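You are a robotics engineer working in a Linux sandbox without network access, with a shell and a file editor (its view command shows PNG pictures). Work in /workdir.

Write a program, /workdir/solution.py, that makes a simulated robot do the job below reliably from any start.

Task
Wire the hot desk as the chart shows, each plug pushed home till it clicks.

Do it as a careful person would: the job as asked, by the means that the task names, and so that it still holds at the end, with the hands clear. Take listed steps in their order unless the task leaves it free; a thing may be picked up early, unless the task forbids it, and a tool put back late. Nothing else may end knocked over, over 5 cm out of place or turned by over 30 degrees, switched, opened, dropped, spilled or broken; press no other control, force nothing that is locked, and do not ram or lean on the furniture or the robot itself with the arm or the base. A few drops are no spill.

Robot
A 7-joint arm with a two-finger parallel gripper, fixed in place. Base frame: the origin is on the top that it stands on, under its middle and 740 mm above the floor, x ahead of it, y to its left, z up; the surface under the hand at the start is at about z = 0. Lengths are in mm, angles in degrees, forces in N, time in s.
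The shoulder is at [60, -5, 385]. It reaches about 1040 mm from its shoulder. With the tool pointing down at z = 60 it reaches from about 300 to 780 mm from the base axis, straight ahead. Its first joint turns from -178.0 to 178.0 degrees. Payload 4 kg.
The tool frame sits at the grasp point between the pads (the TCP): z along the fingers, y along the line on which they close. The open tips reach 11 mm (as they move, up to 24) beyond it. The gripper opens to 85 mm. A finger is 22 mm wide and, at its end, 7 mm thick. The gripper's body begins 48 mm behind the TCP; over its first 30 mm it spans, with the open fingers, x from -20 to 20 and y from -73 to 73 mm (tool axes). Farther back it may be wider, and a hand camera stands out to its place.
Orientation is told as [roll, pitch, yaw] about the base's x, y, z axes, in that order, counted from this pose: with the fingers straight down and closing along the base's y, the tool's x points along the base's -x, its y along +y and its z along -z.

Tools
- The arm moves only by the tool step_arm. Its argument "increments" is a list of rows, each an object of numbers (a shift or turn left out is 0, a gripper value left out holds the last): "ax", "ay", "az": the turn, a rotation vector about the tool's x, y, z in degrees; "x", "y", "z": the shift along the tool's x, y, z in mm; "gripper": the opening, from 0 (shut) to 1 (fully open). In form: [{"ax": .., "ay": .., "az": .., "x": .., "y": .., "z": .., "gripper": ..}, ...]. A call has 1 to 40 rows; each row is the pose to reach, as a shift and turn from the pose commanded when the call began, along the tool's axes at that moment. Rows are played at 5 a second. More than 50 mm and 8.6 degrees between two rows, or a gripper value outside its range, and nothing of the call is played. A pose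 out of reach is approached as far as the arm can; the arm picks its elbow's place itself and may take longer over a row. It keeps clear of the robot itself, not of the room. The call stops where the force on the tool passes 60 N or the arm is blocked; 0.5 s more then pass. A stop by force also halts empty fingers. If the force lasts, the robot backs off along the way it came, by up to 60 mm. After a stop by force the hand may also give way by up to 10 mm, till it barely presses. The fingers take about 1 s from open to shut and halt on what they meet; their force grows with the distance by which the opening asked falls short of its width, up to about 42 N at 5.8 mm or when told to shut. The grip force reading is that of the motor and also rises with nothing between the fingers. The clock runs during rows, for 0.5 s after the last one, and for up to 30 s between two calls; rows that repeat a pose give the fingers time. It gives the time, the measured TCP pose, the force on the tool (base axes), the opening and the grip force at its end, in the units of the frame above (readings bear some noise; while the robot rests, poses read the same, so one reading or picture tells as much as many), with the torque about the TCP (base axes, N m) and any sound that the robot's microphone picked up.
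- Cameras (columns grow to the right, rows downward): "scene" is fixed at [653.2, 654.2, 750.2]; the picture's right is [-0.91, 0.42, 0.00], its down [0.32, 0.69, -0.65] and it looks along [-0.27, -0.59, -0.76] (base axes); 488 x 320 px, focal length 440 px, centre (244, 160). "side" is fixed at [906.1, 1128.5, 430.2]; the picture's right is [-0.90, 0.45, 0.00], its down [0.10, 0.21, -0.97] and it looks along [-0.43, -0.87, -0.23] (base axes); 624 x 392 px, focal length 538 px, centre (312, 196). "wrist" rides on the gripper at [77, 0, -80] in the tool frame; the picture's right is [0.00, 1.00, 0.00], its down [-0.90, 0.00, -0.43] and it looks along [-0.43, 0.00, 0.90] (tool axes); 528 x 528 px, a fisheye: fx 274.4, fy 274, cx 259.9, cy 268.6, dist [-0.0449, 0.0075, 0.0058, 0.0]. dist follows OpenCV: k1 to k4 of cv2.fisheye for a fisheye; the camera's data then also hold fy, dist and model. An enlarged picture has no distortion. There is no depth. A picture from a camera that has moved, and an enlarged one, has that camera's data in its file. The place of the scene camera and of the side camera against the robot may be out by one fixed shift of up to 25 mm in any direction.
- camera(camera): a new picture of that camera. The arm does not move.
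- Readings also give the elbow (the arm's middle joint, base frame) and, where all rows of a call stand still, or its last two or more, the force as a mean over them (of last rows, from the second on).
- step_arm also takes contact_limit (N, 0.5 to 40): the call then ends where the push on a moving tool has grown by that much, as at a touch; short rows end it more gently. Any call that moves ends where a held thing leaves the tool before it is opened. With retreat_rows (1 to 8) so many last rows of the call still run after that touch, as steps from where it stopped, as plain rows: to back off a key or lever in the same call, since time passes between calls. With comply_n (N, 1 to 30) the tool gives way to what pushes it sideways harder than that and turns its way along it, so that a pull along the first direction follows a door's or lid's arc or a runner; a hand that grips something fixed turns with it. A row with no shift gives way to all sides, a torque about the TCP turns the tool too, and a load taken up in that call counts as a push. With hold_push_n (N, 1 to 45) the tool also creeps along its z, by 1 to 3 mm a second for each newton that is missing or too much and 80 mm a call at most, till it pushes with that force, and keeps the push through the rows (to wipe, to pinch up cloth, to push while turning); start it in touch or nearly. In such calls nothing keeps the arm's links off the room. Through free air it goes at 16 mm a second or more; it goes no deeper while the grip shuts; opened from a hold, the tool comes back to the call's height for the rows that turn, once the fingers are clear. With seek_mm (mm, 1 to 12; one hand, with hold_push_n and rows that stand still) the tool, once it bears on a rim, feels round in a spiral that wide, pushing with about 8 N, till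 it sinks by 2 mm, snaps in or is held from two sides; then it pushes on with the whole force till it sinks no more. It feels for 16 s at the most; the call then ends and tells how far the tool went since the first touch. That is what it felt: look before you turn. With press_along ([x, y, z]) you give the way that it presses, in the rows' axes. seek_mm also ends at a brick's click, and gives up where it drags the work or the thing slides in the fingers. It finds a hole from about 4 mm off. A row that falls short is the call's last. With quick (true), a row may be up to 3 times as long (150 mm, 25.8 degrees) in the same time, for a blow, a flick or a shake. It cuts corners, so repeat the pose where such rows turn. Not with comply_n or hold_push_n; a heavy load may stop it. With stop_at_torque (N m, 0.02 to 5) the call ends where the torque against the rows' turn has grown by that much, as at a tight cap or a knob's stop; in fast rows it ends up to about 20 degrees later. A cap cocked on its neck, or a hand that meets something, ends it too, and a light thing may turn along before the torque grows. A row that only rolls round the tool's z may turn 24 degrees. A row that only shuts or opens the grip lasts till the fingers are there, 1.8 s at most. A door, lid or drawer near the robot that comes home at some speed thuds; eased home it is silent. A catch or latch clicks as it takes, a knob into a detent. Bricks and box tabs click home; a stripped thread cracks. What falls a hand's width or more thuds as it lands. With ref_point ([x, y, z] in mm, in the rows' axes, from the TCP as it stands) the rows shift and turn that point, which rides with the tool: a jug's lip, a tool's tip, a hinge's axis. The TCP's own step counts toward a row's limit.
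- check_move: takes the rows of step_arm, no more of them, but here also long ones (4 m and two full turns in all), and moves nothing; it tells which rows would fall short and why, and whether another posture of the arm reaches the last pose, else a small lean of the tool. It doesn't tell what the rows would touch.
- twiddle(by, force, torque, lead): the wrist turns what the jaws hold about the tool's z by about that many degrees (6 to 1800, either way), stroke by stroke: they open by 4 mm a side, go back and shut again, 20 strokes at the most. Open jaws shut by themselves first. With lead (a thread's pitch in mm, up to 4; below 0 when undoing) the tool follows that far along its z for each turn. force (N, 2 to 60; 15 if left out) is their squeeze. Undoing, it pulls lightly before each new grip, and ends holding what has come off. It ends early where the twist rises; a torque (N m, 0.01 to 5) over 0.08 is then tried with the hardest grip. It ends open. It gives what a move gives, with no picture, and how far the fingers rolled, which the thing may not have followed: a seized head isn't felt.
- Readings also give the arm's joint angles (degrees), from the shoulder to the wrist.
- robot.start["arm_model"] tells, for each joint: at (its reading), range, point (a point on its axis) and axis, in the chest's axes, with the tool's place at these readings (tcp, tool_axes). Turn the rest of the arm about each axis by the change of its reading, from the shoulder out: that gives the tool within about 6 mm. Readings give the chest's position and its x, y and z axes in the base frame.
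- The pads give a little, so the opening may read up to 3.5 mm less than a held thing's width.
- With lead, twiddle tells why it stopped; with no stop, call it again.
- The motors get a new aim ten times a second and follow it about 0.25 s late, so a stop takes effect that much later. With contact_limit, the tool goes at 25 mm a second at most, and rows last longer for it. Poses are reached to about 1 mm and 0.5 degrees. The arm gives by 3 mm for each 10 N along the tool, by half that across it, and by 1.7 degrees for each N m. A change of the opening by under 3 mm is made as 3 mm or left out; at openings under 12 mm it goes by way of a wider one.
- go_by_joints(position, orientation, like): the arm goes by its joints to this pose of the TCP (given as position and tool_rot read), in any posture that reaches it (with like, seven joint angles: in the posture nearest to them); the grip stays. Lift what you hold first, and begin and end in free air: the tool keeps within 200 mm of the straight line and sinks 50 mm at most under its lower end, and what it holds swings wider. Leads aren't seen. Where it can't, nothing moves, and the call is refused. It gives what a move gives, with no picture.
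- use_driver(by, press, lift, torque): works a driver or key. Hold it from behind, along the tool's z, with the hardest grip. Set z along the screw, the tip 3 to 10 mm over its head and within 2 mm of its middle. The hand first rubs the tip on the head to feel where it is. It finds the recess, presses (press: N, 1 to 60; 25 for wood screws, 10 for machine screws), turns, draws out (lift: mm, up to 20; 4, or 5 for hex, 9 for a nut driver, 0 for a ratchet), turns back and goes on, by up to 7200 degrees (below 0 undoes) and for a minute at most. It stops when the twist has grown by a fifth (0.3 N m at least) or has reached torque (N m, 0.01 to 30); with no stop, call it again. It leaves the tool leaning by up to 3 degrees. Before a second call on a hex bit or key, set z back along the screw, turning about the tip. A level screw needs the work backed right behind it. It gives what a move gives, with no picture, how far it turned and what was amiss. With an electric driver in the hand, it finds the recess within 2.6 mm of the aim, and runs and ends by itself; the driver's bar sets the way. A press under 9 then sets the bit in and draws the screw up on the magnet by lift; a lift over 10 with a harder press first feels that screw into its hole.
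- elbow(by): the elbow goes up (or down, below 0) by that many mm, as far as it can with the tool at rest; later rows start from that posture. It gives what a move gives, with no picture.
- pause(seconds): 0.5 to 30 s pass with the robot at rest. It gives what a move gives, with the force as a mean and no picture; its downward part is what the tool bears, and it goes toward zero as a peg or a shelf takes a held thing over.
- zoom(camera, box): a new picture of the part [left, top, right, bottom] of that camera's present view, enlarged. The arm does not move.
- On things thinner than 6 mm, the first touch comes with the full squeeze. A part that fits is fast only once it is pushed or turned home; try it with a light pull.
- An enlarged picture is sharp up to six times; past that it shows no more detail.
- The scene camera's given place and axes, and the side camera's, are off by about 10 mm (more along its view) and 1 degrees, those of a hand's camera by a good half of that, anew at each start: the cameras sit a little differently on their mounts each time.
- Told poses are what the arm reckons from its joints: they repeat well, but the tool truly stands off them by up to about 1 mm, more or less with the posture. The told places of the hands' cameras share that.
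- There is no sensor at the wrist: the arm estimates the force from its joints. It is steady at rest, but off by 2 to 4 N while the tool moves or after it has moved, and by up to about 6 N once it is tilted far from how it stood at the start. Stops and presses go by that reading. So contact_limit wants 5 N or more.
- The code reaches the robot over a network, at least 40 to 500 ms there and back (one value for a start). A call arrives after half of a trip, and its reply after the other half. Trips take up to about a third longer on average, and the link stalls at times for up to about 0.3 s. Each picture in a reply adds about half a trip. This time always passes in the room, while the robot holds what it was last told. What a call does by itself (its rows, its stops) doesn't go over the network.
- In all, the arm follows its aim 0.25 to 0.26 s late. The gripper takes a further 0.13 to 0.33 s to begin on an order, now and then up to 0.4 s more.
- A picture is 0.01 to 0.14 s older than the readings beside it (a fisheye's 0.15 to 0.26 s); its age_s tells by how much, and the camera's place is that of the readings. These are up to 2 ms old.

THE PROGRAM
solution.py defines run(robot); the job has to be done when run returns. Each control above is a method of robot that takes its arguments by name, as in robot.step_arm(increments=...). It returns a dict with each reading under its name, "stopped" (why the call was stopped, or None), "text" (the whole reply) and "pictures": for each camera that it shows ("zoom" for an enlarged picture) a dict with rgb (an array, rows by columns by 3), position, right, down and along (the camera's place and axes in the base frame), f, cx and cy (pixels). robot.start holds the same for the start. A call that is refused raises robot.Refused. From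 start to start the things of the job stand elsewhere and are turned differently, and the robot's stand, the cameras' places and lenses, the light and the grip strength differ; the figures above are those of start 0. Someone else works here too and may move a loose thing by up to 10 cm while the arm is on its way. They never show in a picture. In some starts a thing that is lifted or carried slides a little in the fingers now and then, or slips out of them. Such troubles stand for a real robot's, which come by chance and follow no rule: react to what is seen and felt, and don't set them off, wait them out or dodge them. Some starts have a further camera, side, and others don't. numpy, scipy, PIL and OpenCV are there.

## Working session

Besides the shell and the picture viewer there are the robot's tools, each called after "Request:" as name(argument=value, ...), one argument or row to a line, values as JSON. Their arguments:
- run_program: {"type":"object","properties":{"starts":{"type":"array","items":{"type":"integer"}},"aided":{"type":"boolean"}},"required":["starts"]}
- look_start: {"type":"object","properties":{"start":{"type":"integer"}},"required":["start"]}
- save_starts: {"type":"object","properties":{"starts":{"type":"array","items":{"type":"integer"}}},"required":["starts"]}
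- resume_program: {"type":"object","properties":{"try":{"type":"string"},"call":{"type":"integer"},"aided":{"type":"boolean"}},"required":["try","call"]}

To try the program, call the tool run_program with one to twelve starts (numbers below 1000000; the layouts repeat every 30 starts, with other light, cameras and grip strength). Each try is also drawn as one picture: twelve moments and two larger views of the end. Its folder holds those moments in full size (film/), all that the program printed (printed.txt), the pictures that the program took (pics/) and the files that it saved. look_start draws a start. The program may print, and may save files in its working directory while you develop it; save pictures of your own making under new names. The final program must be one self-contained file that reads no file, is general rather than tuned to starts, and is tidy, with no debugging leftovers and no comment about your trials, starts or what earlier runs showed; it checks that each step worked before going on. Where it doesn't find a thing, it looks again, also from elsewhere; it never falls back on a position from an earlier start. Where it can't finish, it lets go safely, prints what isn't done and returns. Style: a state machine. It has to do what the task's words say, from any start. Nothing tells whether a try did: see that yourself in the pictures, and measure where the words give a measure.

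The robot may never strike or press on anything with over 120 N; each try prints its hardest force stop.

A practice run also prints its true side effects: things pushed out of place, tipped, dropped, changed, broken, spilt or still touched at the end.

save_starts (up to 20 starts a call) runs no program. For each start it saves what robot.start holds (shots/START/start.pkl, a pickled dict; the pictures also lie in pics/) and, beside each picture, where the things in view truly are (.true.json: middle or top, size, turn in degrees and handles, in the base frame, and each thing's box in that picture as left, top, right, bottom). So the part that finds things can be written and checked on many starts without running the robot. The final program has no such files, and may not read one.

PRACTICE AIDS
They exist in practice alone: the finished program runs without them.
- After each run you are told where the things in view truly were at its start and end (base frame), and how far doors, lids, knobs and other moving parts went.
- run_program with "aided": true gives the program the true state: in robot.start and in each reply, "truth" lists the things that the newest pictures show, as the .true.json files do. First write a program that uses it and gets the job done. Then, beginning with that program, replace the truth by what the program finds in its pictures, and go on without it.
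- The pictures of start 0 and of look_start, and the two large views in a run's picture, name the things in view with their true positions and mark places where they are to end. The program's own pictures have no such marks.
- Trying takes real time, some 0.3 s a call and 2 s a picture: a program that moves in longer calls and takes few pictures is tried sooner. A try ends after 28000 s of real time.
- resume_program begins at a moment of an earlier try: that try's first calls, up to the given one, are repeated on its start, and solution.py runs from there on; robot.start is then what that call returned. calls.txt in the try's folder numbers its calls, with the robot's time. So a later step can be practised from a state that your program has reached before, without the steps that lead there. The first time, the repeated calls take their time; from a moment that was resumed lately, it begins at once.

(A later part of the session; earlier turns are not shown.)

```bash
cd /workdir && cat src/b_arm.py
```

```text
# ------------------------------------------------------------------ what must not be touched

FINGER_TIP = 24.0     # how far the nearly shut fingers reach beyond the TCP
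FINGER_HALF = 11.0    # half of a finger's width
FULL_OPENING = 85.0


def hand_balls(opening):
    """Balls (x, y, z, radius) in the tool frame that outline the hand."""
    pad = opening / 2
    finger = [(11, pad, 24), (11, pad + 7, 24), (11, pad + 7, 5), (7, pad + 14, 16),
              (7, pad + 14, 2), (11, pad + 14, -13), (13, pad + 22, -17), (13, pad + 30, -19),
              (13, pad + 33, -25), (14, pad / 2 + 48, -45), (14, 67, -68), (20, 25, -48),
              (20, 42, -85)]
    balls = [(i * x, j * y, z, 0) for x, y, z in finger for i in (-1, 1) for j in (-1, 1)]
    camera = [(66, -90), (90, -77), (102, -102), (79, -116)]
    balls += [(x, y, z, 0) for x, z in camera for y in (-15, 15)]
    balls += [(-54, y, z, 0) for y in (-22, 0, 22) for z in (-78, -122)]
    balls += [(68, y, -148, 16) for y in (-33, 0, 33)]
    balls += [(0, 0, z, 40) for z in (-120, -150, -185)]
    balls += [(0, 0, z, 47) for z in (-225, -265, -310)]
    return np.array(balls, float)


class Room:
    """Boxes around the robot's stand, and later around what stands on the desk."""

    def __init__(self):
        self.boxes = {}
        base = np.eye(4)
        self.add("stand", base, (-80, 136), (-130, 215), (65, 102))
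        self.add("stand's foot", base, (-110, 110), (-110, 110), (0, 65))
        self.add("arm's column", base, (8, 112), (-55, 55), (100, 430))
        self.add("stand's pole", base, (-75, 5), (130, 210), (100, 1500))

    def add(self, name, T, *spans):
        spans = np.array(spans, float)
        self.boxes[name] = (T[:3, :3], place_in(T, spans.mean(axis=1)), np.ptp(spans, axis=1) / 2)
        self.axes, self.middles, self.halves = map(np.array, zip(*self.boxes.values()))

    def furnish(self, row):
        """The row's frame has x along the sockets and y towards the back of the desk."""
        self.add("light", row, (-24, 25), (-29, 66), (0, 25))
        self.add("light's dome", row, (-19, 19), (26, 64), (0, 70))
        self.add("dock", row, (53, 187), (-29, 54), (0, 33))
        self.add("panel", row, (226, 430), (-28, 48), (0, 41))
        self.add("panel's lid", row, (226, 430), (42, 64), (0, 94))
        self.add("phone", row, (462, 590), (-29, 120), (0, 31))
        self.add("phone's keys", row, (470, 545), (30, 120), (0, 38))
        self.add("handset", row, (548, 592), (-25, 125), (0, 65))
        for step in range(4):
            self.add(f"chart {step}", row, (-60, 620), (80 + 22 * step, 380), (0, 73 * (step + 1)))
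        self.add("low things beside", row, (-400, -90), (-230, 380), (0, 45))
        self.add("tall things beside", row, (-600, -130), (40, 380), (0, 300))
        self.add("back wall", row, (-1000, 1200), (340, 600), (0, 2000))
        self.add("side wall", row, (890, 1200), (-1000, 600), (0, 2000))

    def distance(self, points):
        """Signed distance from each point to the nearest box."""
        local = np.einsum("...bi,bij->...bj", points[..., None, :] - self.middles, self.axes)
        beyond = np.abs(local) - self.halves
        outside = np.linalg.norm(np.maximum(beyond, 0), axis=-1)
        return (outside + np.minimum(beyond.max(axis=-1), 0)).min(axis=-1)

    def hand_clearance(self, poses, opening, desk=True):
        """Least free space around the hand at each of the poses."""
        poses = np.asarray(poses)
        balls = hand_balls(opening)
        points = balls[:, :3] @ poses[..., :3, :3].swapaxes(-1, -2) + poses[..., None, :3, 3]
        free = self.distance(points)
        height = points[..., 2] + (0 if desk else 100 * (balls[:, 2] > 0))
        return (np.minimum(free, height) - balls[:, 3]).min(axis=-1)

    def arm_clearance(self, elbows, wrists):
        balls = np.stack([0.4 * SHOULDER + 0.6 * elbows, elbows, 0.67 * elbows + 0.33 * wrists,
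                          0.33 * elbows + 0.67 * wrists], axis=-2)
        return (self.distance(balls) - [52, 68, 52, 48]).min(axis=-1)


# ------------------------------------------------------------------ postures of the arm

SHOULDER = np.array([60.0, 0.0, 385.0])
UPPER_ARM, FOREARM, HAND = 420.8, 314.4, 309.5
JOINT_LOW = np.array([-150.0, 3, -170, 18, -170, -110, -170])
JOINT_HIGH = np.array([150.0, 120, 170, 141, 170, 110, 170])
SWIVELS = np.radians(np.arange(-80.0, 81.0, 5.0))
WRIST_TO_TOOL = np.diag([-1.0, -1.0, 1.0])


def about(axis, angles):
    """Rotation matrices about the y (1) or z (2) axis; the angles are in radians."""
    i, j = (axis + 1) % 3, (axis + 2) % 3
    M = np.zeros(np.shape(angles) + (3, 3))
    M[..., axis, axis] = 1
    M[..., i, i] = M[..., j, j] = np.cos(angles)
    M[..., j, i] = np.sin(angles)
    M[..., i, j] = -M[..., j, i]
    return M


def forward(joints):
    """Tool poses, elbows and wrists for rows of joint angles."""
    q = np.radians(joints).T
    M = about(2, q[0]) @ about(1, q[1])
    elbows = SHOULDER + UPPER_ARM * M[..., 2]
    M = M @ about(2, -q[2]) @ about(1, q[3])
    wrists = elbows + FOREARM * M[..., 2]
    M = M @ about(2, -q[4]) @ about(1, q[5]) @ about(2, -q[6]) @ WRIST_TO_TOOL
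    poses = np.tile(np.eye(4), (len(joints), 1, 1))
    poses[:, :3, :3], poses[:, :3, 3] = M, wrists + HAND * M[..., 2]
    return poses, elbows, wrists


def postures(T, room):
    """Joint angles that reach a pose, with a cost for each; it is infinite if they won't do."""
    wrist = T[:3, 3] - HAND * T[:3, 2] - SHOULDER
    reach = np.linalg.norm(wrist)
    if not 200 < reach < UPPER_ARM + FOREARM:
        return np.zeros((2 * len(SWIVELS), 7)), np.full(2 * len(SWIVELS), np.inf)
    line = wrist / reach
    above = unit(UP - line * line[2])
    foot = (UPPER_ARM ** 2 + reach ** 2 - FOREARM ** 2) / (2 * reach)
    out = np.outer(np.cos(SWIVELS), above) + np.outer(np.sin(SWIVELS), np.cross(above, line))
    elbows = foot * line + np.sqrt(UPPER_ARM ** 2 - foot ** 2) * out
    q1, q2 = np.arctan2(elbows[:, 1], elbows[:, 0]), np.arccos(elbows[:, 2] / UPPER_ARM)
    M = about(2, q1) @ about(1, q2)
    fore = np.einsum("nji,nj->ni", M, unit(wrist - elbows))
    q3, q4 = -np.arctan2(fore[:, 1], fore[:, 0]), np.arccos(fore[:, 2])
    W = (M @ about(2, -q3) @ about(1, q4)).transpose(0, 2, 1) @ T[:3, :3] @ WRIST_TO_TOOL
    q5, q7 = -np.arctan2(W[:, 1, 2], W[:, 0, 2]), -np.arctan2(W[:, 2, 1], -W[:, 2, 0])
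    q6 = np.arccos(np.clip(W[:, 2, 2], -1, 1))
    q = np.degrees(np.column_stack([q1, q2, q3, q4, q5, q6, q7]))
    q = np.vstack([q, wrap(q * [1, 1, 1, 1, 1, -1, 1] + [0, 0, 0, 0, 180, 0, 180])])
    margin = np.minimum(q - JOINT_LOW, JOINT_HIGH - q)
    free = np.tile(room.arm_clearance(elbows + SHOULDER, wrist + SHOULDER), 2)
    cost = (np.clip(1 - margin / [15, 15, 15, 8, 20, 12, 20], 0, 1) ** 2).sum(axis=1)
    cost += np.clip(1 - free / 100, 0, 1) ** 2 + 0.3 * np.tile(SWIVELS, 2) ** 2
    cost[(margin.min(axis=1) < 0) | (free < 20)] = np.inf
    return q, cost


def joint_path(poses, room, start=None):
    """The cheapest continuous run of postures through the poses: (cost, joints)."""
    limit = np.array([22, 14, 22, 16, 45, 18, 45])
    q, total = postures(poses[0], room)
    if start is not None:
        change = np.abs(q - start) / limit
        total = np.where(change.max(axis=1) < 1, total + (change ** 2).sum(axis=1), np.inf)
    stages, parents = [q], []
    for T in poses[1:]:
        if not np.isfinite(total).any():
            break
        q, cost = postures(T, room)
        change = np.abs(q[:, None] - stages[-1][None]) / limit
        steps = np.where(change.max(axis=2) < 1, (change ** 2).sum(axis=2), np.inf) + total
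        parents.append(steps.argmin(axis=1))
        total = steps.min(axis=1) + cost
        stages.append(q)
    index = total.argmin()
    if not np.isfinite(total[index]):
        return np.inf, None
    cost, joints = total[index], [stages[-1][index]]
    for q, parent in zip(stages[-2::-1], parents[::-1]):
        index = parent[index]
        joints.append(q[index])
    return cost, np.array(joints[::-1])


def joint_line(a, b, step=6.0):
    return np.linspace(a, b, 2 + int(np.abs(b - a).max() / step))


# ------------------------------------------------------------------ the arm

class Arm:
    """Moves the arm, takes the hand camera's pictures and keeps the latest readings."""

    CORD_HEIGHT = 150.0   # the empty hand travels above the arches of the plugged cords

    def __init__(self, robot):
        self.robot = robot
        self.room = Room()
        self.sounds = []
        self.note(robot.start)
        self.wide = View(robot.start["pictures"]["wrist"])
        self.mount = inverse(self.pose) @ self.wide.told
        self.mount_error = np.eye(4)

    def note(self, reply):
        self.pose = pose_of(reply)
        self.joints = np.array(reply["joint angles"], float)
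        self.opening = reply["gripper_width"]
        self.force = np.array(reply.get("mean force", reply["force"]), float)
        self.stopped = reply["stopped"]
        if reply.get("heard"):
            self.sounds.append(str(reply["heard"]))
        return reply

    def heard(self, sound, since):
        return any(sound in entry for entry in self.sounds[since:])

    def play(self, poses, opening=None, **options):
        """One call of step_arm through these poses, reckoned from the measured pose."""
        rows = []
        for T in poses:
            step = inverse(self.pose) @ T
            values = [*step[:3, 3], *turn_vector(step[:3, :3])]
            rows.append(dict(zip(("x", "y", "z", "ax", "ay", "az"), map(float, values))))
            if opening is not None:
                rows[-1]["gripper"] = float(opening / FULL_OPENING)
        return self.note(self.robot.step_arm(increments=rows, **options))

    def move(self, T, mm=20.0, **options):
        """Go straight to a pose near by.  Tells whether the hand got there."""
        poses = between(self.pose, T, mm, 6.0)
        for first in range(0, len(poses), 38):
            part = poses[first:first + 38]
            self.play(part + part[-1:], **options)
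            if self.stopped:
                return False
        distance, angle = gap(self.pose, T)
        return distance < 4 and angle < 2.5

    def settle(self, T):
        """Take out the small error that a move leaves."""
        for _ in range(3):
            distance, angle = gap(self.pose, T)
            if distance < 0.4 and angle < 0.3:
                return
            if not self.move(T):
                raise Setback("the hand does not reach its pose")

    def fingers(self, opening):
        self.play([self.pose] * 4, opening)

    def follow(self, joints):
        """Go through a run of postures, in as few straight joint moves as keep to it."""
        joints = np.vstack([self.joints, joints])
        poses = forward(joints)[0]
        here = 0
        while here < len(joints) - 1:
            there = here + 1
            while there + 1 < len(joints) and self.keeps_to(joints[here:there + 2]):
                there += 1
            T = poses[there]
            angles = Rotation.from_matrix(T[:3, :3] @ TOOL_DOWN).as_euler("xyz", degrees=True)
            try:
                self.note(self.robot.go_by_joints(position=T[:3, 3].tolist(),
                                                  orientation=angles.tolist(),
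                                                  like=joints[there].tolist()))
            except self.robot.Refused:
                self.move(T)
            if self.stopped or gap(self.pose, T)[0] > 12:
                raise Setback(f"the arm was held up on its way ({self.stopped})")
            here = there

    @staticmethod
    def keeps_to(joints):
        if np.abs(joints[-1] - joints[0]).max() > 70:
            return False
        way = np.r_[0, np.cumsum(np.linalg.norm(np.diff(joints, axis=0), axis=1))]
        straight = joints[0] + np.outer(way / max(way[-1], 1e-6), joints[-1] - joints[0])
        planned, taken = forward(joints)[0], forward(straight)[0]
        probes = np.array([[0, 0, FINGER_TIP, 1], [90, 0, -90, 1], [0, 0, -HAND, 1]]).T
        sag = min(taken[0, 2, 3], taken[-1, 2, 3]) - taken[:, 2, 3].min()
        return np.linalg.norm((planned - taken) @ probes, axis=1).max() < 14 and sag < 35

    def is_free(self, joints):
        """Whether the empty hand can pass through these postures."""
        poses, elbows, wrists = forward(joints)
        free = self.room.hand_clearance(poses, 40.0)
        tips = poses[:, 2, 3] + FINGER_TIP * poses[:, 2, 2]
        ends = np.minimum(np.arange(len(joints)), np.arange(len(joints))[::-1])
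        low = min(tips[0], tips[-1], self.CORD_HEIGHT) - 10
        return (np.all(free > np.minimum(8 + 10 * ends, 35)) and tips.min() > low
                and self.room.arm_clearance(elbows, wrists).min() > 15)

    def raised(self, joints, by):
        """Postures that lift the hand from a posture."""
        T = forward(joints[None])[0][0]
        poses = between(T, shifted(T, by * UP), 30, 10)
        return joint_path(poses, self.room, joints)[1]

    def route(self, goal):
        """Postures that take the empty hand to a posture, or None."""
        for lift in (0, 80, 160, 260):
            out, back = ([q[None] if lift == 0 else self.raised(q, lift)
                          for q in (self.joints, goal)])
            if out is None or back is None:
                continue
            for bend in (0, 15, 35):
                middle = (out[-1] + back[-1]) / 2 - [0, bend, 0, bend / 2, 0, 0, 0]
                middle = np.clip(middle, JOINT_LOW, JOINT_HIGH)
                joints = np.vstack([self.joints, out, joint_line(out[-1], middle),
                                    joint_line(middle, back[-1]), back[::-1], goal])
                if self.is_free(joints):
                    return joints
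        return None

    def travel(self, goals):
        """Take the empty hand to the first of these postures that it can get to."""
        for goal in goals:
            joints = self.route(goal)
            if joints is not None:
                return self.follow(joints)
        raise Setback("no free way for the arm")

    def aim(self, target, outward, distance, above_axis, heading=None):
        """Put the camera at a distance from a target, which shows so many degrees over its axis.

        A heading gives the rough bearing of the picture's top; without one it is left free.
        """
        outward = unit(outward)
        headings = np.arange(0, 360, 20) if heading is None else heading + np.arange(-30, 31, 15)
        options = []
        for top in headings:
            right = np.cross(level(top), outward)
            camera = frame(target + distance * outward, right, -outward)
            T = camera @ pose(axes=turn([-above_axis, 0, 0])) @ inverse(self.mount)
            if self.room.hand_clearance(T, 40.0) > 25:
                q, cost = postures(T, self.room)
                cost = cost + np.linalg.norm(q - self.joints, axis=1) / 120
                options += [(cost[i], q[i]) for i in np.argsort(cost)[:2] if np.isfinite(cost[i])]
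        self.travel([q for _, q in sorted(options, key=lambda option: option[0])[:8]])
        self.note(self.robot.pause(seconds=0.6))

    def correction(self):
        """Takes the camera's told pose to its true one, with the hand where it is now."""
        return self.pose @ self.mount_error @ inverse(self.pose)

    def picture(self):
        return View(self.robot.camera(camera="wrist")["pictures"]["wrist"], self.correction())

    def zoom(self, target, radius):
        """An enlarged picture of what lies within a radius of a target."""
        self.wide.pose = self.pose @ self.mount_error @ self.mount
        size = np.array(self.wide.rgb.shape[1::-1])
        angle = np.arctan2(radius, np.linalg.norm(target - self.wide.eye))
        half = np.clip(self.wide.focal[0] * angle, size[0] / 12, size[0] / 3)
        middle = np.clip(self.wide.pixels(target), half + 1, size - half - 1)
        reply = self.robot.zoom(camera="wrist", box=[*map(float, middle - half),
                                                     *map(float, middle + half)])
        view = View(reply["pictures"]["zoom"], self.correction())
        view.hand = self.pose
        return view
```

```bash
cd /workdir && cat src/c_sockets.py src/dev_collect.py
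```

```text
# ------------------------------------------------------------------ finding the sockets

def clear_of_hand(view, points):
    """Which points show in the part of the hand camera's field that the fingers leave free."""
    ray = unit((points - view.eye) @ view.hand[:3, :3])
    return view.shows(points) & (ray[..., 0] > -0.52 * np.hypot(ray[..., 0], ray[..., 2]))


def plate_likeness(rgb):
    """How much each pixel of a 2 mm plan view looks like a dark hole in a bright plate."""
    grey = np.log(rgb.min(axis=2) + 12)

    def ring(radius):
        angles = np.arange(12) * np.pi / 6
        return np.sort([ndimage.shift(grey, (radius * np.sin(a), radius * np.cos(a)), order=1,
                                      mode="nearest") for a in angles], axis=0)

    plate, device = ring(4.5), ring(9.0)
    return np.clip(np.minimum(plate[1] - grey, plate.mean(axis=0) - device[7]), 0, 0.3)


def find_row(views):
    """The likeliest frame of the row of sockets in overview pictures, and its score (0 to 1)."""
    xs, ys = np.arange(100.0, 1050, 2), np.arange(-450.0, 750, 2)
    points = lattice(pose((0, 0, 35)), xs, ys)
    likeness = np.max([plate_likeness(view.colours(points)) * clear_of_hand(view, points)
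                       for view in views], axis=0)
    likeness = cv2.GaussianBlur(ndimage.grey_dilation(likeness, size=3), (0, 0), 1.0)
    peaks = np.argwhere((likeness == ndimage.maximum_filter(likeness, 5)) & (likeness > 0.05))
    along = np.array([port.along for port in PORTS.values()]) / 2
    angles = np.radians(np.arange(0, 360, 0.5))[:, None]
    best = (0.0, None)
    for (y, x), anchor in product(peaks, along[[2, 5]]):
        X, Y = x + np.cos(angles) * (along - anchor), y + np.sin(angles) * (along - anchor)
        scores = ndimage.map_coordinates(likeness, [Y, X], order=1)[:, 1:].mean(axis=1) / 0.3
        i = scores.argmax()
        if scores[i] > best[0]:
            origin = (xs[0] + 2 * X[i, 0], ys[0] + 2 * Y[i, 0], 0)
            best = (scores[i], frame(origin, level(np.degrees(angles[i, 0])), UP))
    return best


def socket_pattern(name, per_mm):
    """What a socket looks like from above: a dark hole in a bright plate."""
    kind = PORTS[name].kind
    half = np.array(PLATE) / 2 + 2
    x, y = np.meshgrid(*[np.arange(-round(h * per_mm), round(h * per_mm) + 1) / per_mm
                         for h in half])

    def inside(size):
        return np.minimum(size[0] / 2 - np.abs(x), size[1] / 2 - np.abs(y))

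    hole = HOLES[kind][0] / 2 - np.hypot(x, y) if kind == "barrel" else inside(HOLES[kind])
    device = {"light": 0.92, "panel": 0.55}.get(name.split()[0], 0.15)
    shade = device + (1 - device) * np.clip(0.5 + inside(PLATE) / 0.5, 0, 1)
    return (shade - 0.9 * np.clip(0.5 + hole / 0.9, 0, 1)).astype(np.float32)


def find_socket(view, name, near, search):
    """Where a socket's middle shows in the plane of the pose near, or None."""
    per_mm = 4
    pattern = socket_pattern(name, per_mm)
    reach = int(search * per_mm)
    xs, ys = [np.arange(-(n // 2) - reach, n // 2 + reach + 1) / per_mm for n in pattern.shape[::-1]]
    points = lattice(near, xs, ys)
    grey = view.colours(points).mean(axis=2)
    match = cv2.matchTemplate(grey, pattern, cv2.TM_CCOEFF_NORMED)
    y, x = np.unravel_index(match.argmax(), match.shape)
    patch = points[y:y + pattern.shape[0]:6, x:x + pattern.shape[1]:6]
    on_border = not (0 < x < 2 * reach and 0 < y < 2 * reach)
    if match[y, x] < 0.85 or on_border or not clear_of_hand(view, patch).all():
        return None
    fine = [0.5 * (a - c) / (a - 2 * b + c)
            for a, b, c in (match[y, x - 1:x + 2], match[y - 1:y + 2, x])]
    return place_in(near, [(x + fine[0] - reach) / per_mm, (y + fine[1] - reach) / per_mm, 0])


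def adjust(sightings, row):
    """Fit the row's frame, the sockets and the error of the camera's mount to the sightings.

    A sighting is (socket's name, hand's pose, camera's told place, told direction).
    """
    index = [list(PORTS).index(s[0]) for s in sightings]
    hands, eyes, rays = (np.array([s[k] for s in sightings]) for k in (1, 2, 3))
    axes = hands[:, :3, :3]
    eyes = np.einsum("nji,nj->ni", axes, eyes - hands[:, :3, 3])
    rays = np.einsum("nji,nj->ni", axes, rays)
    nominal = np.array([(port.along, 0, port.height) for port in PORTS.values()], float)

    def unpack(x):
        R = turn(x[3:6])
        error = pose(x[:3] + eyes.mean(axis=0) - R @ eyes.mean(axis=0), R)
        fitted = row @ pose(x[6:9], turn([0, 0, x[9]]))
        offsets = np.column_stack([x[10:].reshape(-1, 2), np.zeros(len(PORTS))])
        return error, fitted, place_in(fitted, nominal + offsets)

    def misses(x):
        error, _, sockets = unpack(x)
        seen = np.einsum("nji,nj->ni", axes, sockets[index] - hands[:, :3, 3])
        return np.cross(seen - place_in(error, eyes), rays @ error[:3, :3].T)

    def residuals(x):
        return np.r_[misses(x).ravel() / 0.25, x[:3] / 5, x[3:6] / 0.6, x[8] / 1.0, x[10:] / 1.0]

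    x = least_squares(residuals, np.zeros(10 + 2 * len(PORTS)), loss="soft_l1").x
    return (*unpack(x), np.linalg.norm(misses(x), axis=1))


import pickle
def run(robot):
    arm=Arm(robot); keep={}
    def state(t): print(t,arm.joints.round(),arm.pose[:3,3].round())
    arm.move(shifted(arm.pose,UP*max(0,400-arm.pose[2,3])),mm=40,opening=30)
    T=480*level(20)
    arm.aim(T,UP,520,18,200); state('over')
    side=np.cross(level(20),UP)
    views=[arm.zoom(T+side*s,260) for s in (-230,230)]+[arm.zoom(T+level(20)*200,260)]
    score,row=find_row(views); print('row',score,row[:3,3],bearing(row[:3,0]))
    arm.room.furnish(row)
    sight=[]; front=bearing(-row[:3,1])
    groups=[(82,105),(325,105),(490,60)]
    for along,out,head in ((150,(0,-0.25,1),front+180),(380,(0,-0.6,1),front+180),(380,(-0.3,-0.1,1),front+90),(150,(0.2,-0.2,1),front-90),(280,(0,-0.3,1),front)):
        try: arm.aim(place_in(row,(along,0,35)),row[:3,:3]@out,340,14,head)
        except Setback as e: print('skip',along,e); continue
        state('cal'); n=0
        for g,rad in groups:
            if abs(g-along)>260: continue
            v=arm.zoom(place_in(row,(g,0,35)),rad)
            for name,p in PORTS.items():
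                P=find_socket(v,name,row@pose((p.along,0,p.height)),16) if v.shows(place_in(row,(p.along,0,p.height))) else None
                if P is not None: sight.append((name,v.hand,v.eye,unit(P-v.eye))); n+=1
        print(' seen',n)
    err,row,S,miss=adjust(sight,row); arm.mount_error=err; arm.room.furnish(row)
    np.set_printoptions(precision=2,suppress=True,linewidth=200)
    print('err',(err@arm.mount)[:3,3]-arm.mount[:3,3],turn_vector(err[:3,:3]),'row',row[:3,3],bearing(row[:3,0]),'miss',np.median(miss),miss.max())
    print(place_in(inverse(row),S)[:,:2].T)
    keep.update(row=row,err=err,over=[],close=[],sight=sight,S=S)
    for along in (80,300,520):
        T=place_in(row,(along,-170,0))
        arm.aim(T,UP,440,22); state('tile')
        keep['over'].append(arm.zoom(T,210))
    truth={}
    r=robot.camera(camera='wrist')
    for t in robot.start['truth']+r['truth']:
        if 'plug' in t['name']: truth[tuple(t['centre'])]=t
    keep['truth']=list(truth.values())
    for t in keep['truth']:
        P=np.array(t['centre']); vs=[]
        s=level(t['yaw']); s=s*np.sign(s@-row[:3,1])
        for out in (UP,UP+0.7*s):
            try: arm.aim(P,out,260,8); vs.append(arm.zoom(P,44))
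            except Setback as e: print('skip',t['name'],P,e)
        keep['close'].append(vs)
    for k in ('over',): keep[k]=[v.__dict__ for v in keep[k]]
    keep['close']=[[v.__dict__ for v in vs] for vs in keep['close']]
    pickle.dump(keep,open('keep.pkl','wb'))
```

```bash
cd /workdir && ls runs/011_start21 runs/011_start21/pics runs/011_start12/pics; cat runs/011_start21/printed.txt | head -30; cat mont.py; python3 mont.py v/a.png 3 528 runs/011_start21/pics/00[1-9]*zoom*.png
```

```text
runs/011_start12/pics:
000_scene.json
000_scene.png
000_side.json
000_side.png
000_wrist.json
000_wrist.png
004_zoom.json
004_zoom.png
005_zoom.json
005_zoom.png
006_zoom.json
006_zoom.png
013_zoom.json
013_zoom.png
014_zoom.json
014_zoom.png
018_zoom.json
018_zoom.png
019_zoom.json
019_zoom.png
024_zoom.json
024_zoom.png
025_zoom.json
025_zoom.png
029_zoom.json
029_zoom.png
030_zoom.json
030_zoom.png
031_zoom.json
031_zoom.png
034_zoom.json
034_zoom.png
038_zoom.json
038_zoom.png
043_zoom.json
043_zoom.png
044_wrist.json
044_wrist.png
052_zoom.json
052_zoom.png
056_zoom.json
056_zoom.png
060_zoom.json
060_zoom.png
065_zoom.json
065_zoom.png
070_zoom.json
070_zoom.png
075_zoom.json
075_zoom.png
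080_zoom.json
080_zoom.png
085_zoom.json
085_zoom.png
090_zoom.json
090_zoom.png
097_zoom.json
097_zoom.png
101_zoom.json
101_zoom.png
106_zoom.json
106_zoom.png

runs/011_start21:
calls.txt
film
film.png
pics
printed.txt
solution.py

runs/011_start21/pics:
000_scene.json
000_scene.png
000_side.json
000_side.png
000_wrist.json
000_wrist.png
005_zoom.json
005_zoom.png
006_zoom.json
006_zoom.png
007_zoom.json
007_zoom.png
over [  41.   30.   25.   64.   -8.   94. -149.] [492. 214. 430.]
row 0.36483914 [535.98172342 383.90571123   0.        ] 179.0
skip 150 no free way for the arm
skip 380 no free way for the arm
skip 380 no free way for the arm
skip 150 no free way for the arm
skip 280 no free way for the arm
Traceback (most recent call last):
  File "solution.py", line 660, in run
    err,row,S,miss=adjust(sight,row); arm.mount_error=err; arm.room.furnish(row)
                   ~~~~~~^^^^^^^^^^^
  File "solution.py", line 612, in adjust
    axes = hands[:, :3, :3]
           ~~~~~^^^^^^^^^^^
IndexError: too many indices for array: array is 1-dimensional, but 3 were indexed
import sys
from PIL import Image, ImageDraw
import os
out=sys.argv[1]; cols=int(sys.argv[2]); sz=int(sys.argv[3]); fs=sys.argv[4:]
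ims=[Image.open(f).convert('RGB') for f in fs]
h=max(int(sz*i.height/i.width) for i in ims)
W=Image.new('RGB',(cols*sz,((len(fs)+cols-1)//cols)*h))
for i,(f,im) in enumerate(zip(fs,ims)):
    im=im.resize((sz,int(sz*im.height/im.width)),Image.LANCZOS)
    ImageDraw.Draw(im).text((2,2),os.path.basename(f),fill=(255,0,0))
    W.paste(im,((i%cols)*sz,(i//cols)*h))
W.save(out)
```

View /workdir/v/a.png

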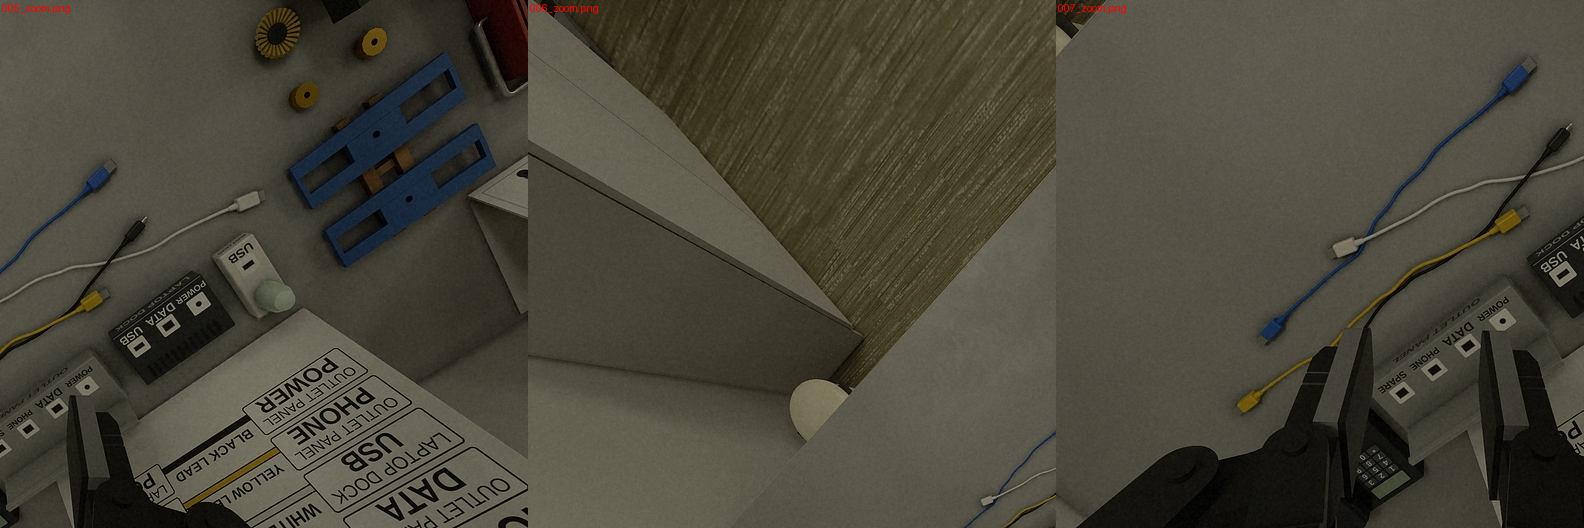

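```bash
cd /workdir && python3 mont.py v/b.png 3 528 runs/011_start12/pics/0{04,05,06,34,38,43}_zoom.png; python3 mont.py v/c.png 3 528 runs/011_start21/pics/000_{scene,side,wrist}.png
```

```text
(no output)
```

View /workdir/v/b.png

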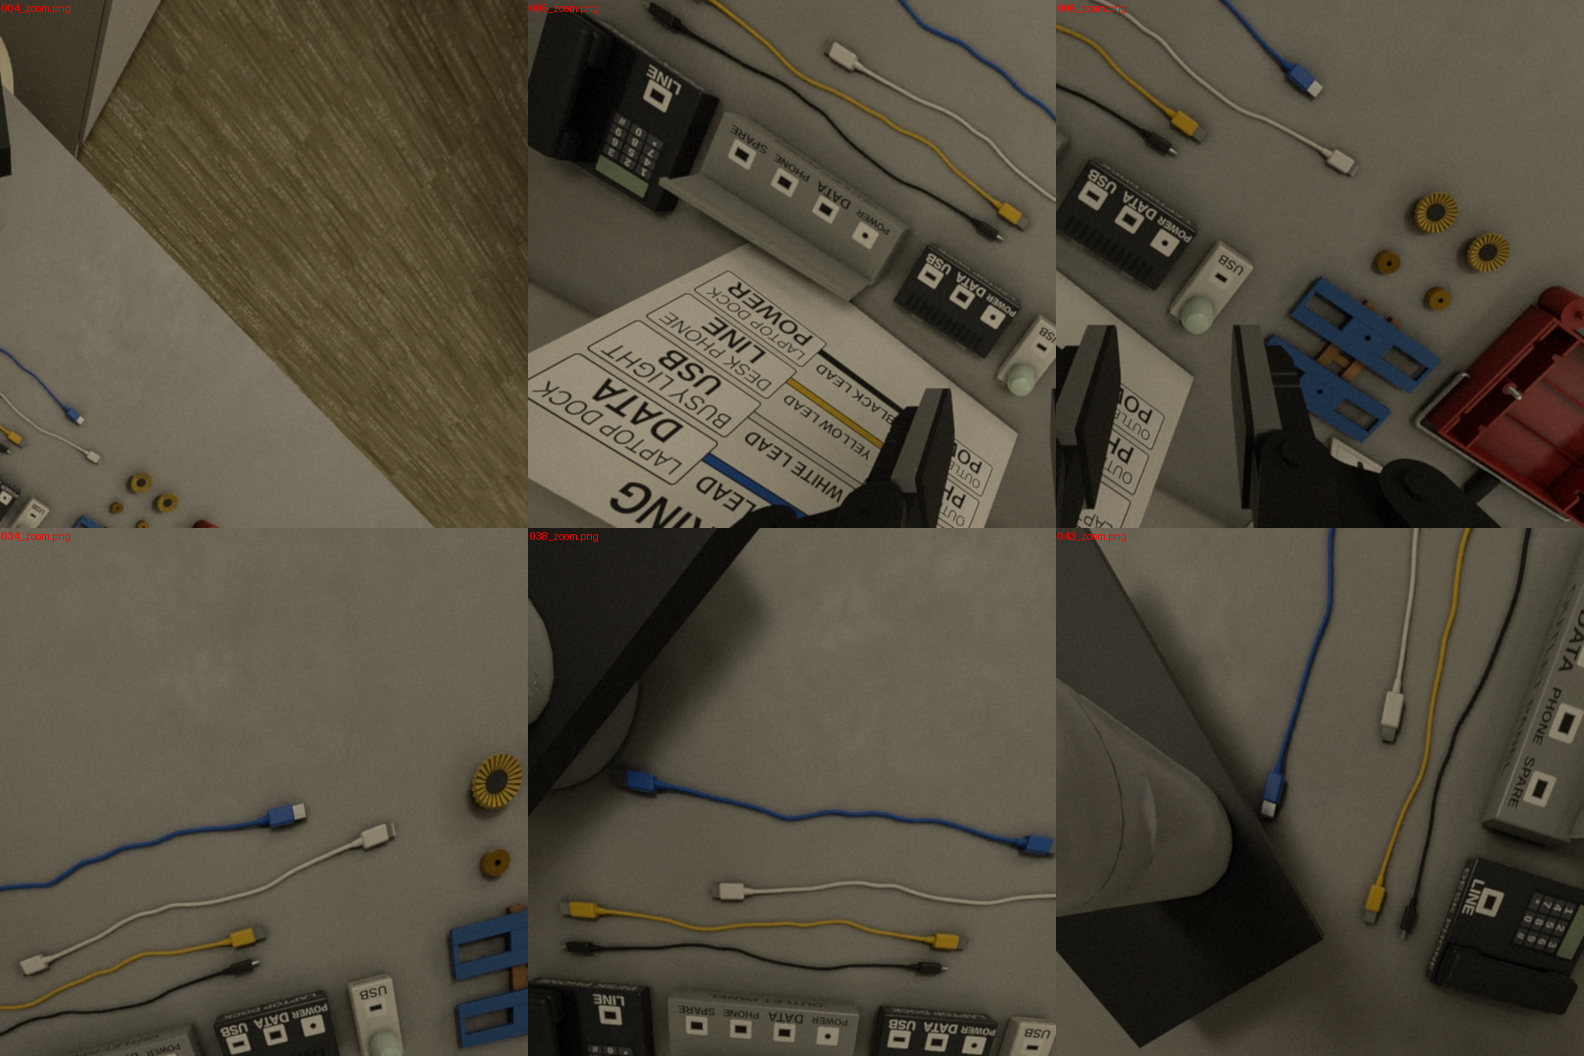

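```bash
cd /workdir && python3 mont.py v/c.png 4 396 runs/011_start12/pics/0{52,56,60,65,70,75,80,85,90,97}_zoom.png runs/011_start12/pics/1*_zoom.png; python3 -c "
import json
for t in json.load(open('shots/21/pics/000_scene.true.json')): print(t)
" | cut -c1-330
```

```text
time_s
things
```

View /workdir/v/c.png

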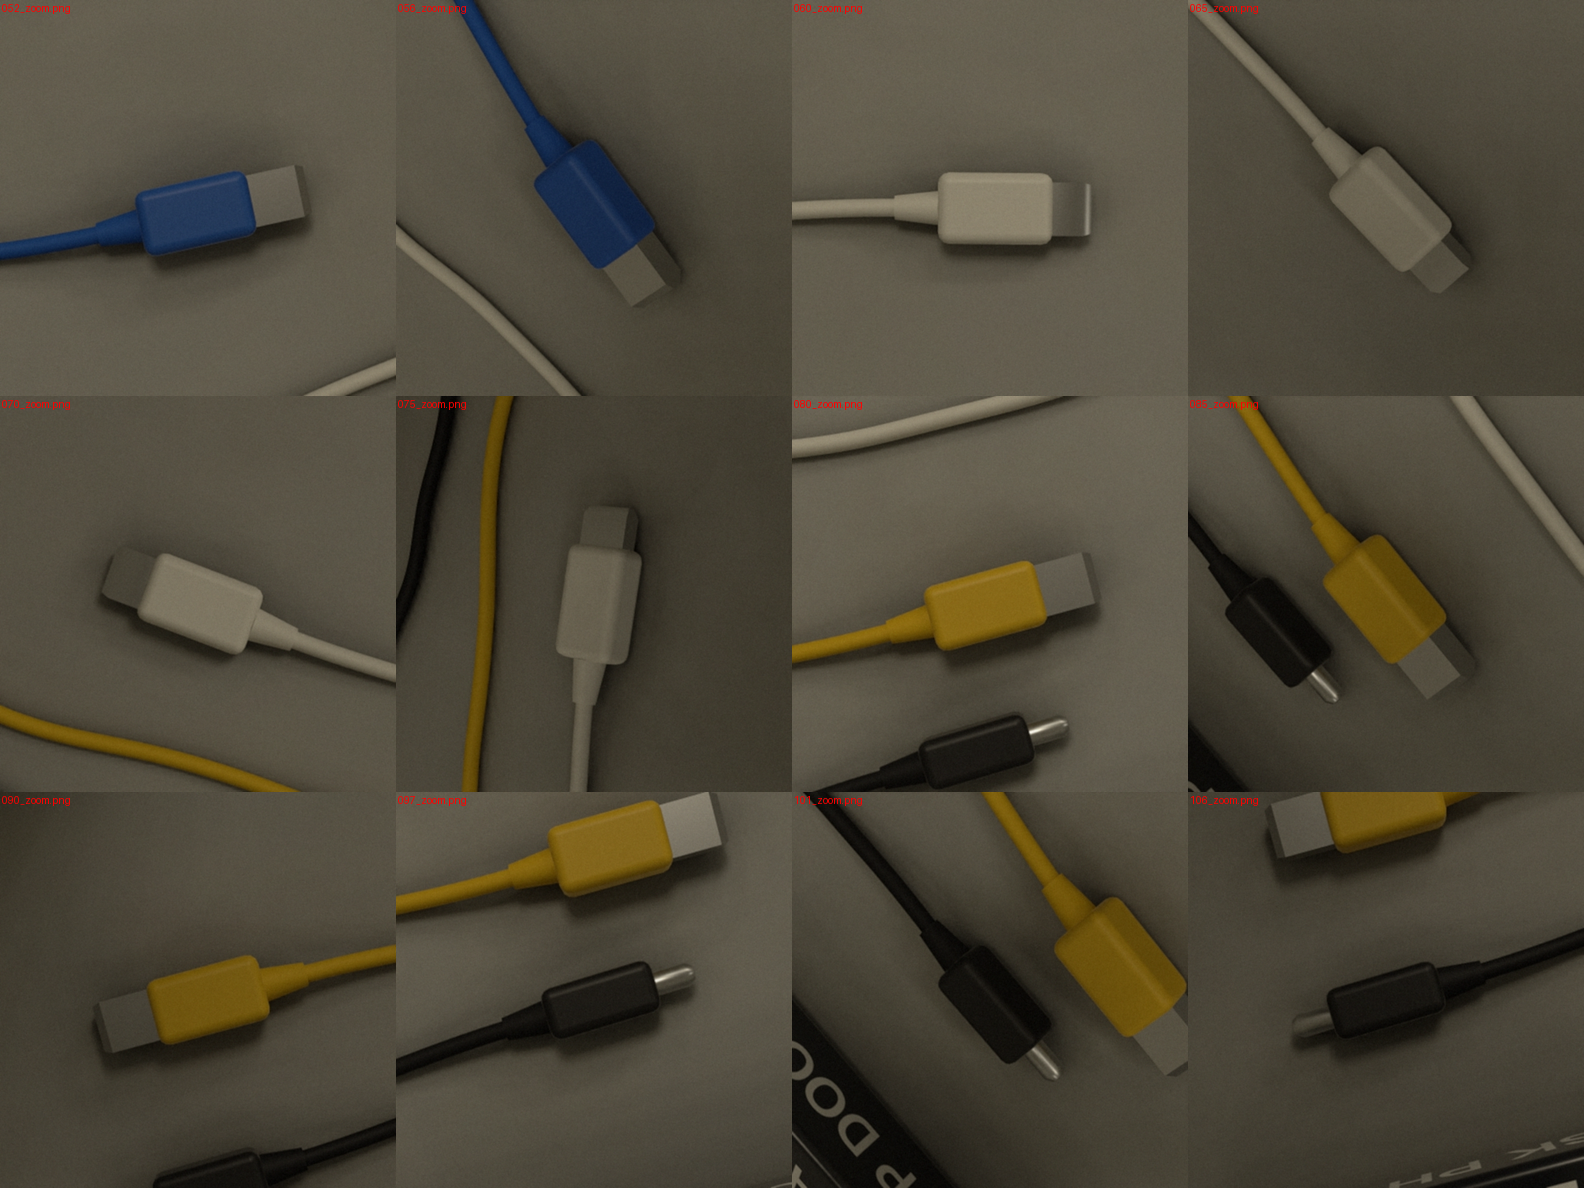

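```bash
cd /workdir && python3 - <<'E'
import pickle
k=pickle.load(open('runs/011_start12/keep.pkl','rb'))
for t in k['truth']: print(t)
print([len(c) for c in k['close']])
E
python3 mont.py v/c.png 6 264 shots/{1,4,5,7,14,15,17,19,20,24,25,28,2,3,6,8,9,10,11,13,16,18,22,23}/pics/000_scene.png
```

```text
{'name': 'blue plug', 'centre': [443.0, 279.0, 7.0], 'size': [15.0, 13.0, 49.0], 'yaw': -48.0, 'tilt': 90, 'foot_top_z': [0.0, 13.0]}
{'name': 'blue plug', 'centre': [143.0, 7.0, 7.0], 'size': [15.0, 13.0, 49.0], 'yaw': 132.0, 'tilt': 90, 'foot_top_z': [0.0, 13.0]}
{'name': 'white plug', 'centre': [534.0, 310.0, 5.0], 'size': [16.0, 10.0, 45.0], 'yaw': -41.0, 'tilt': 90, 'foot_top_z': [0.0, 10.0]}
{'name': 'white plug', 'centre': [273.0, 5.0, 5.0], 'size': [16.0, 10.0, 45.0], 'yaw': 139.0, 'tilt': 90, 'foot_top_z': [0.0, 10.0]}
{'name': 'yellow plug', 'centre': [467.0, 154.0, 7.0], 'size': [15.0, 13.0, 49.0], 'yaw': -45.0, 'tilt': 90, 'foot_top_z': [0.0, 13.0]}
{'name': 'yellow plug', 'centre': [181.0, -133.0, 7.0], 'size': [15.0, 13.0, 49.0], 'yaw': 135.0, 'tilt': 90, 'foot_top_z': [0.0, 13.0]}
{'name': 'black plug', 'centre': [480.0, 122.0, 6.0], 'size': [12.0, 12.0, 46.0], 'yaw': -43.0, 'tilt': 90, 'foot_top_z': [0.0, 12.0]}
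{'name': 'black plug', 'centre': [205.0, -169.0, 6.0], 'size': [12.0, 12.0, 46.0], 'yaw': 137.0, 'tilt': 90, 'foot_top_z': [0.0, 12.0]}
[2, 0, 2, 2, 2, 1, 2, 1]
```

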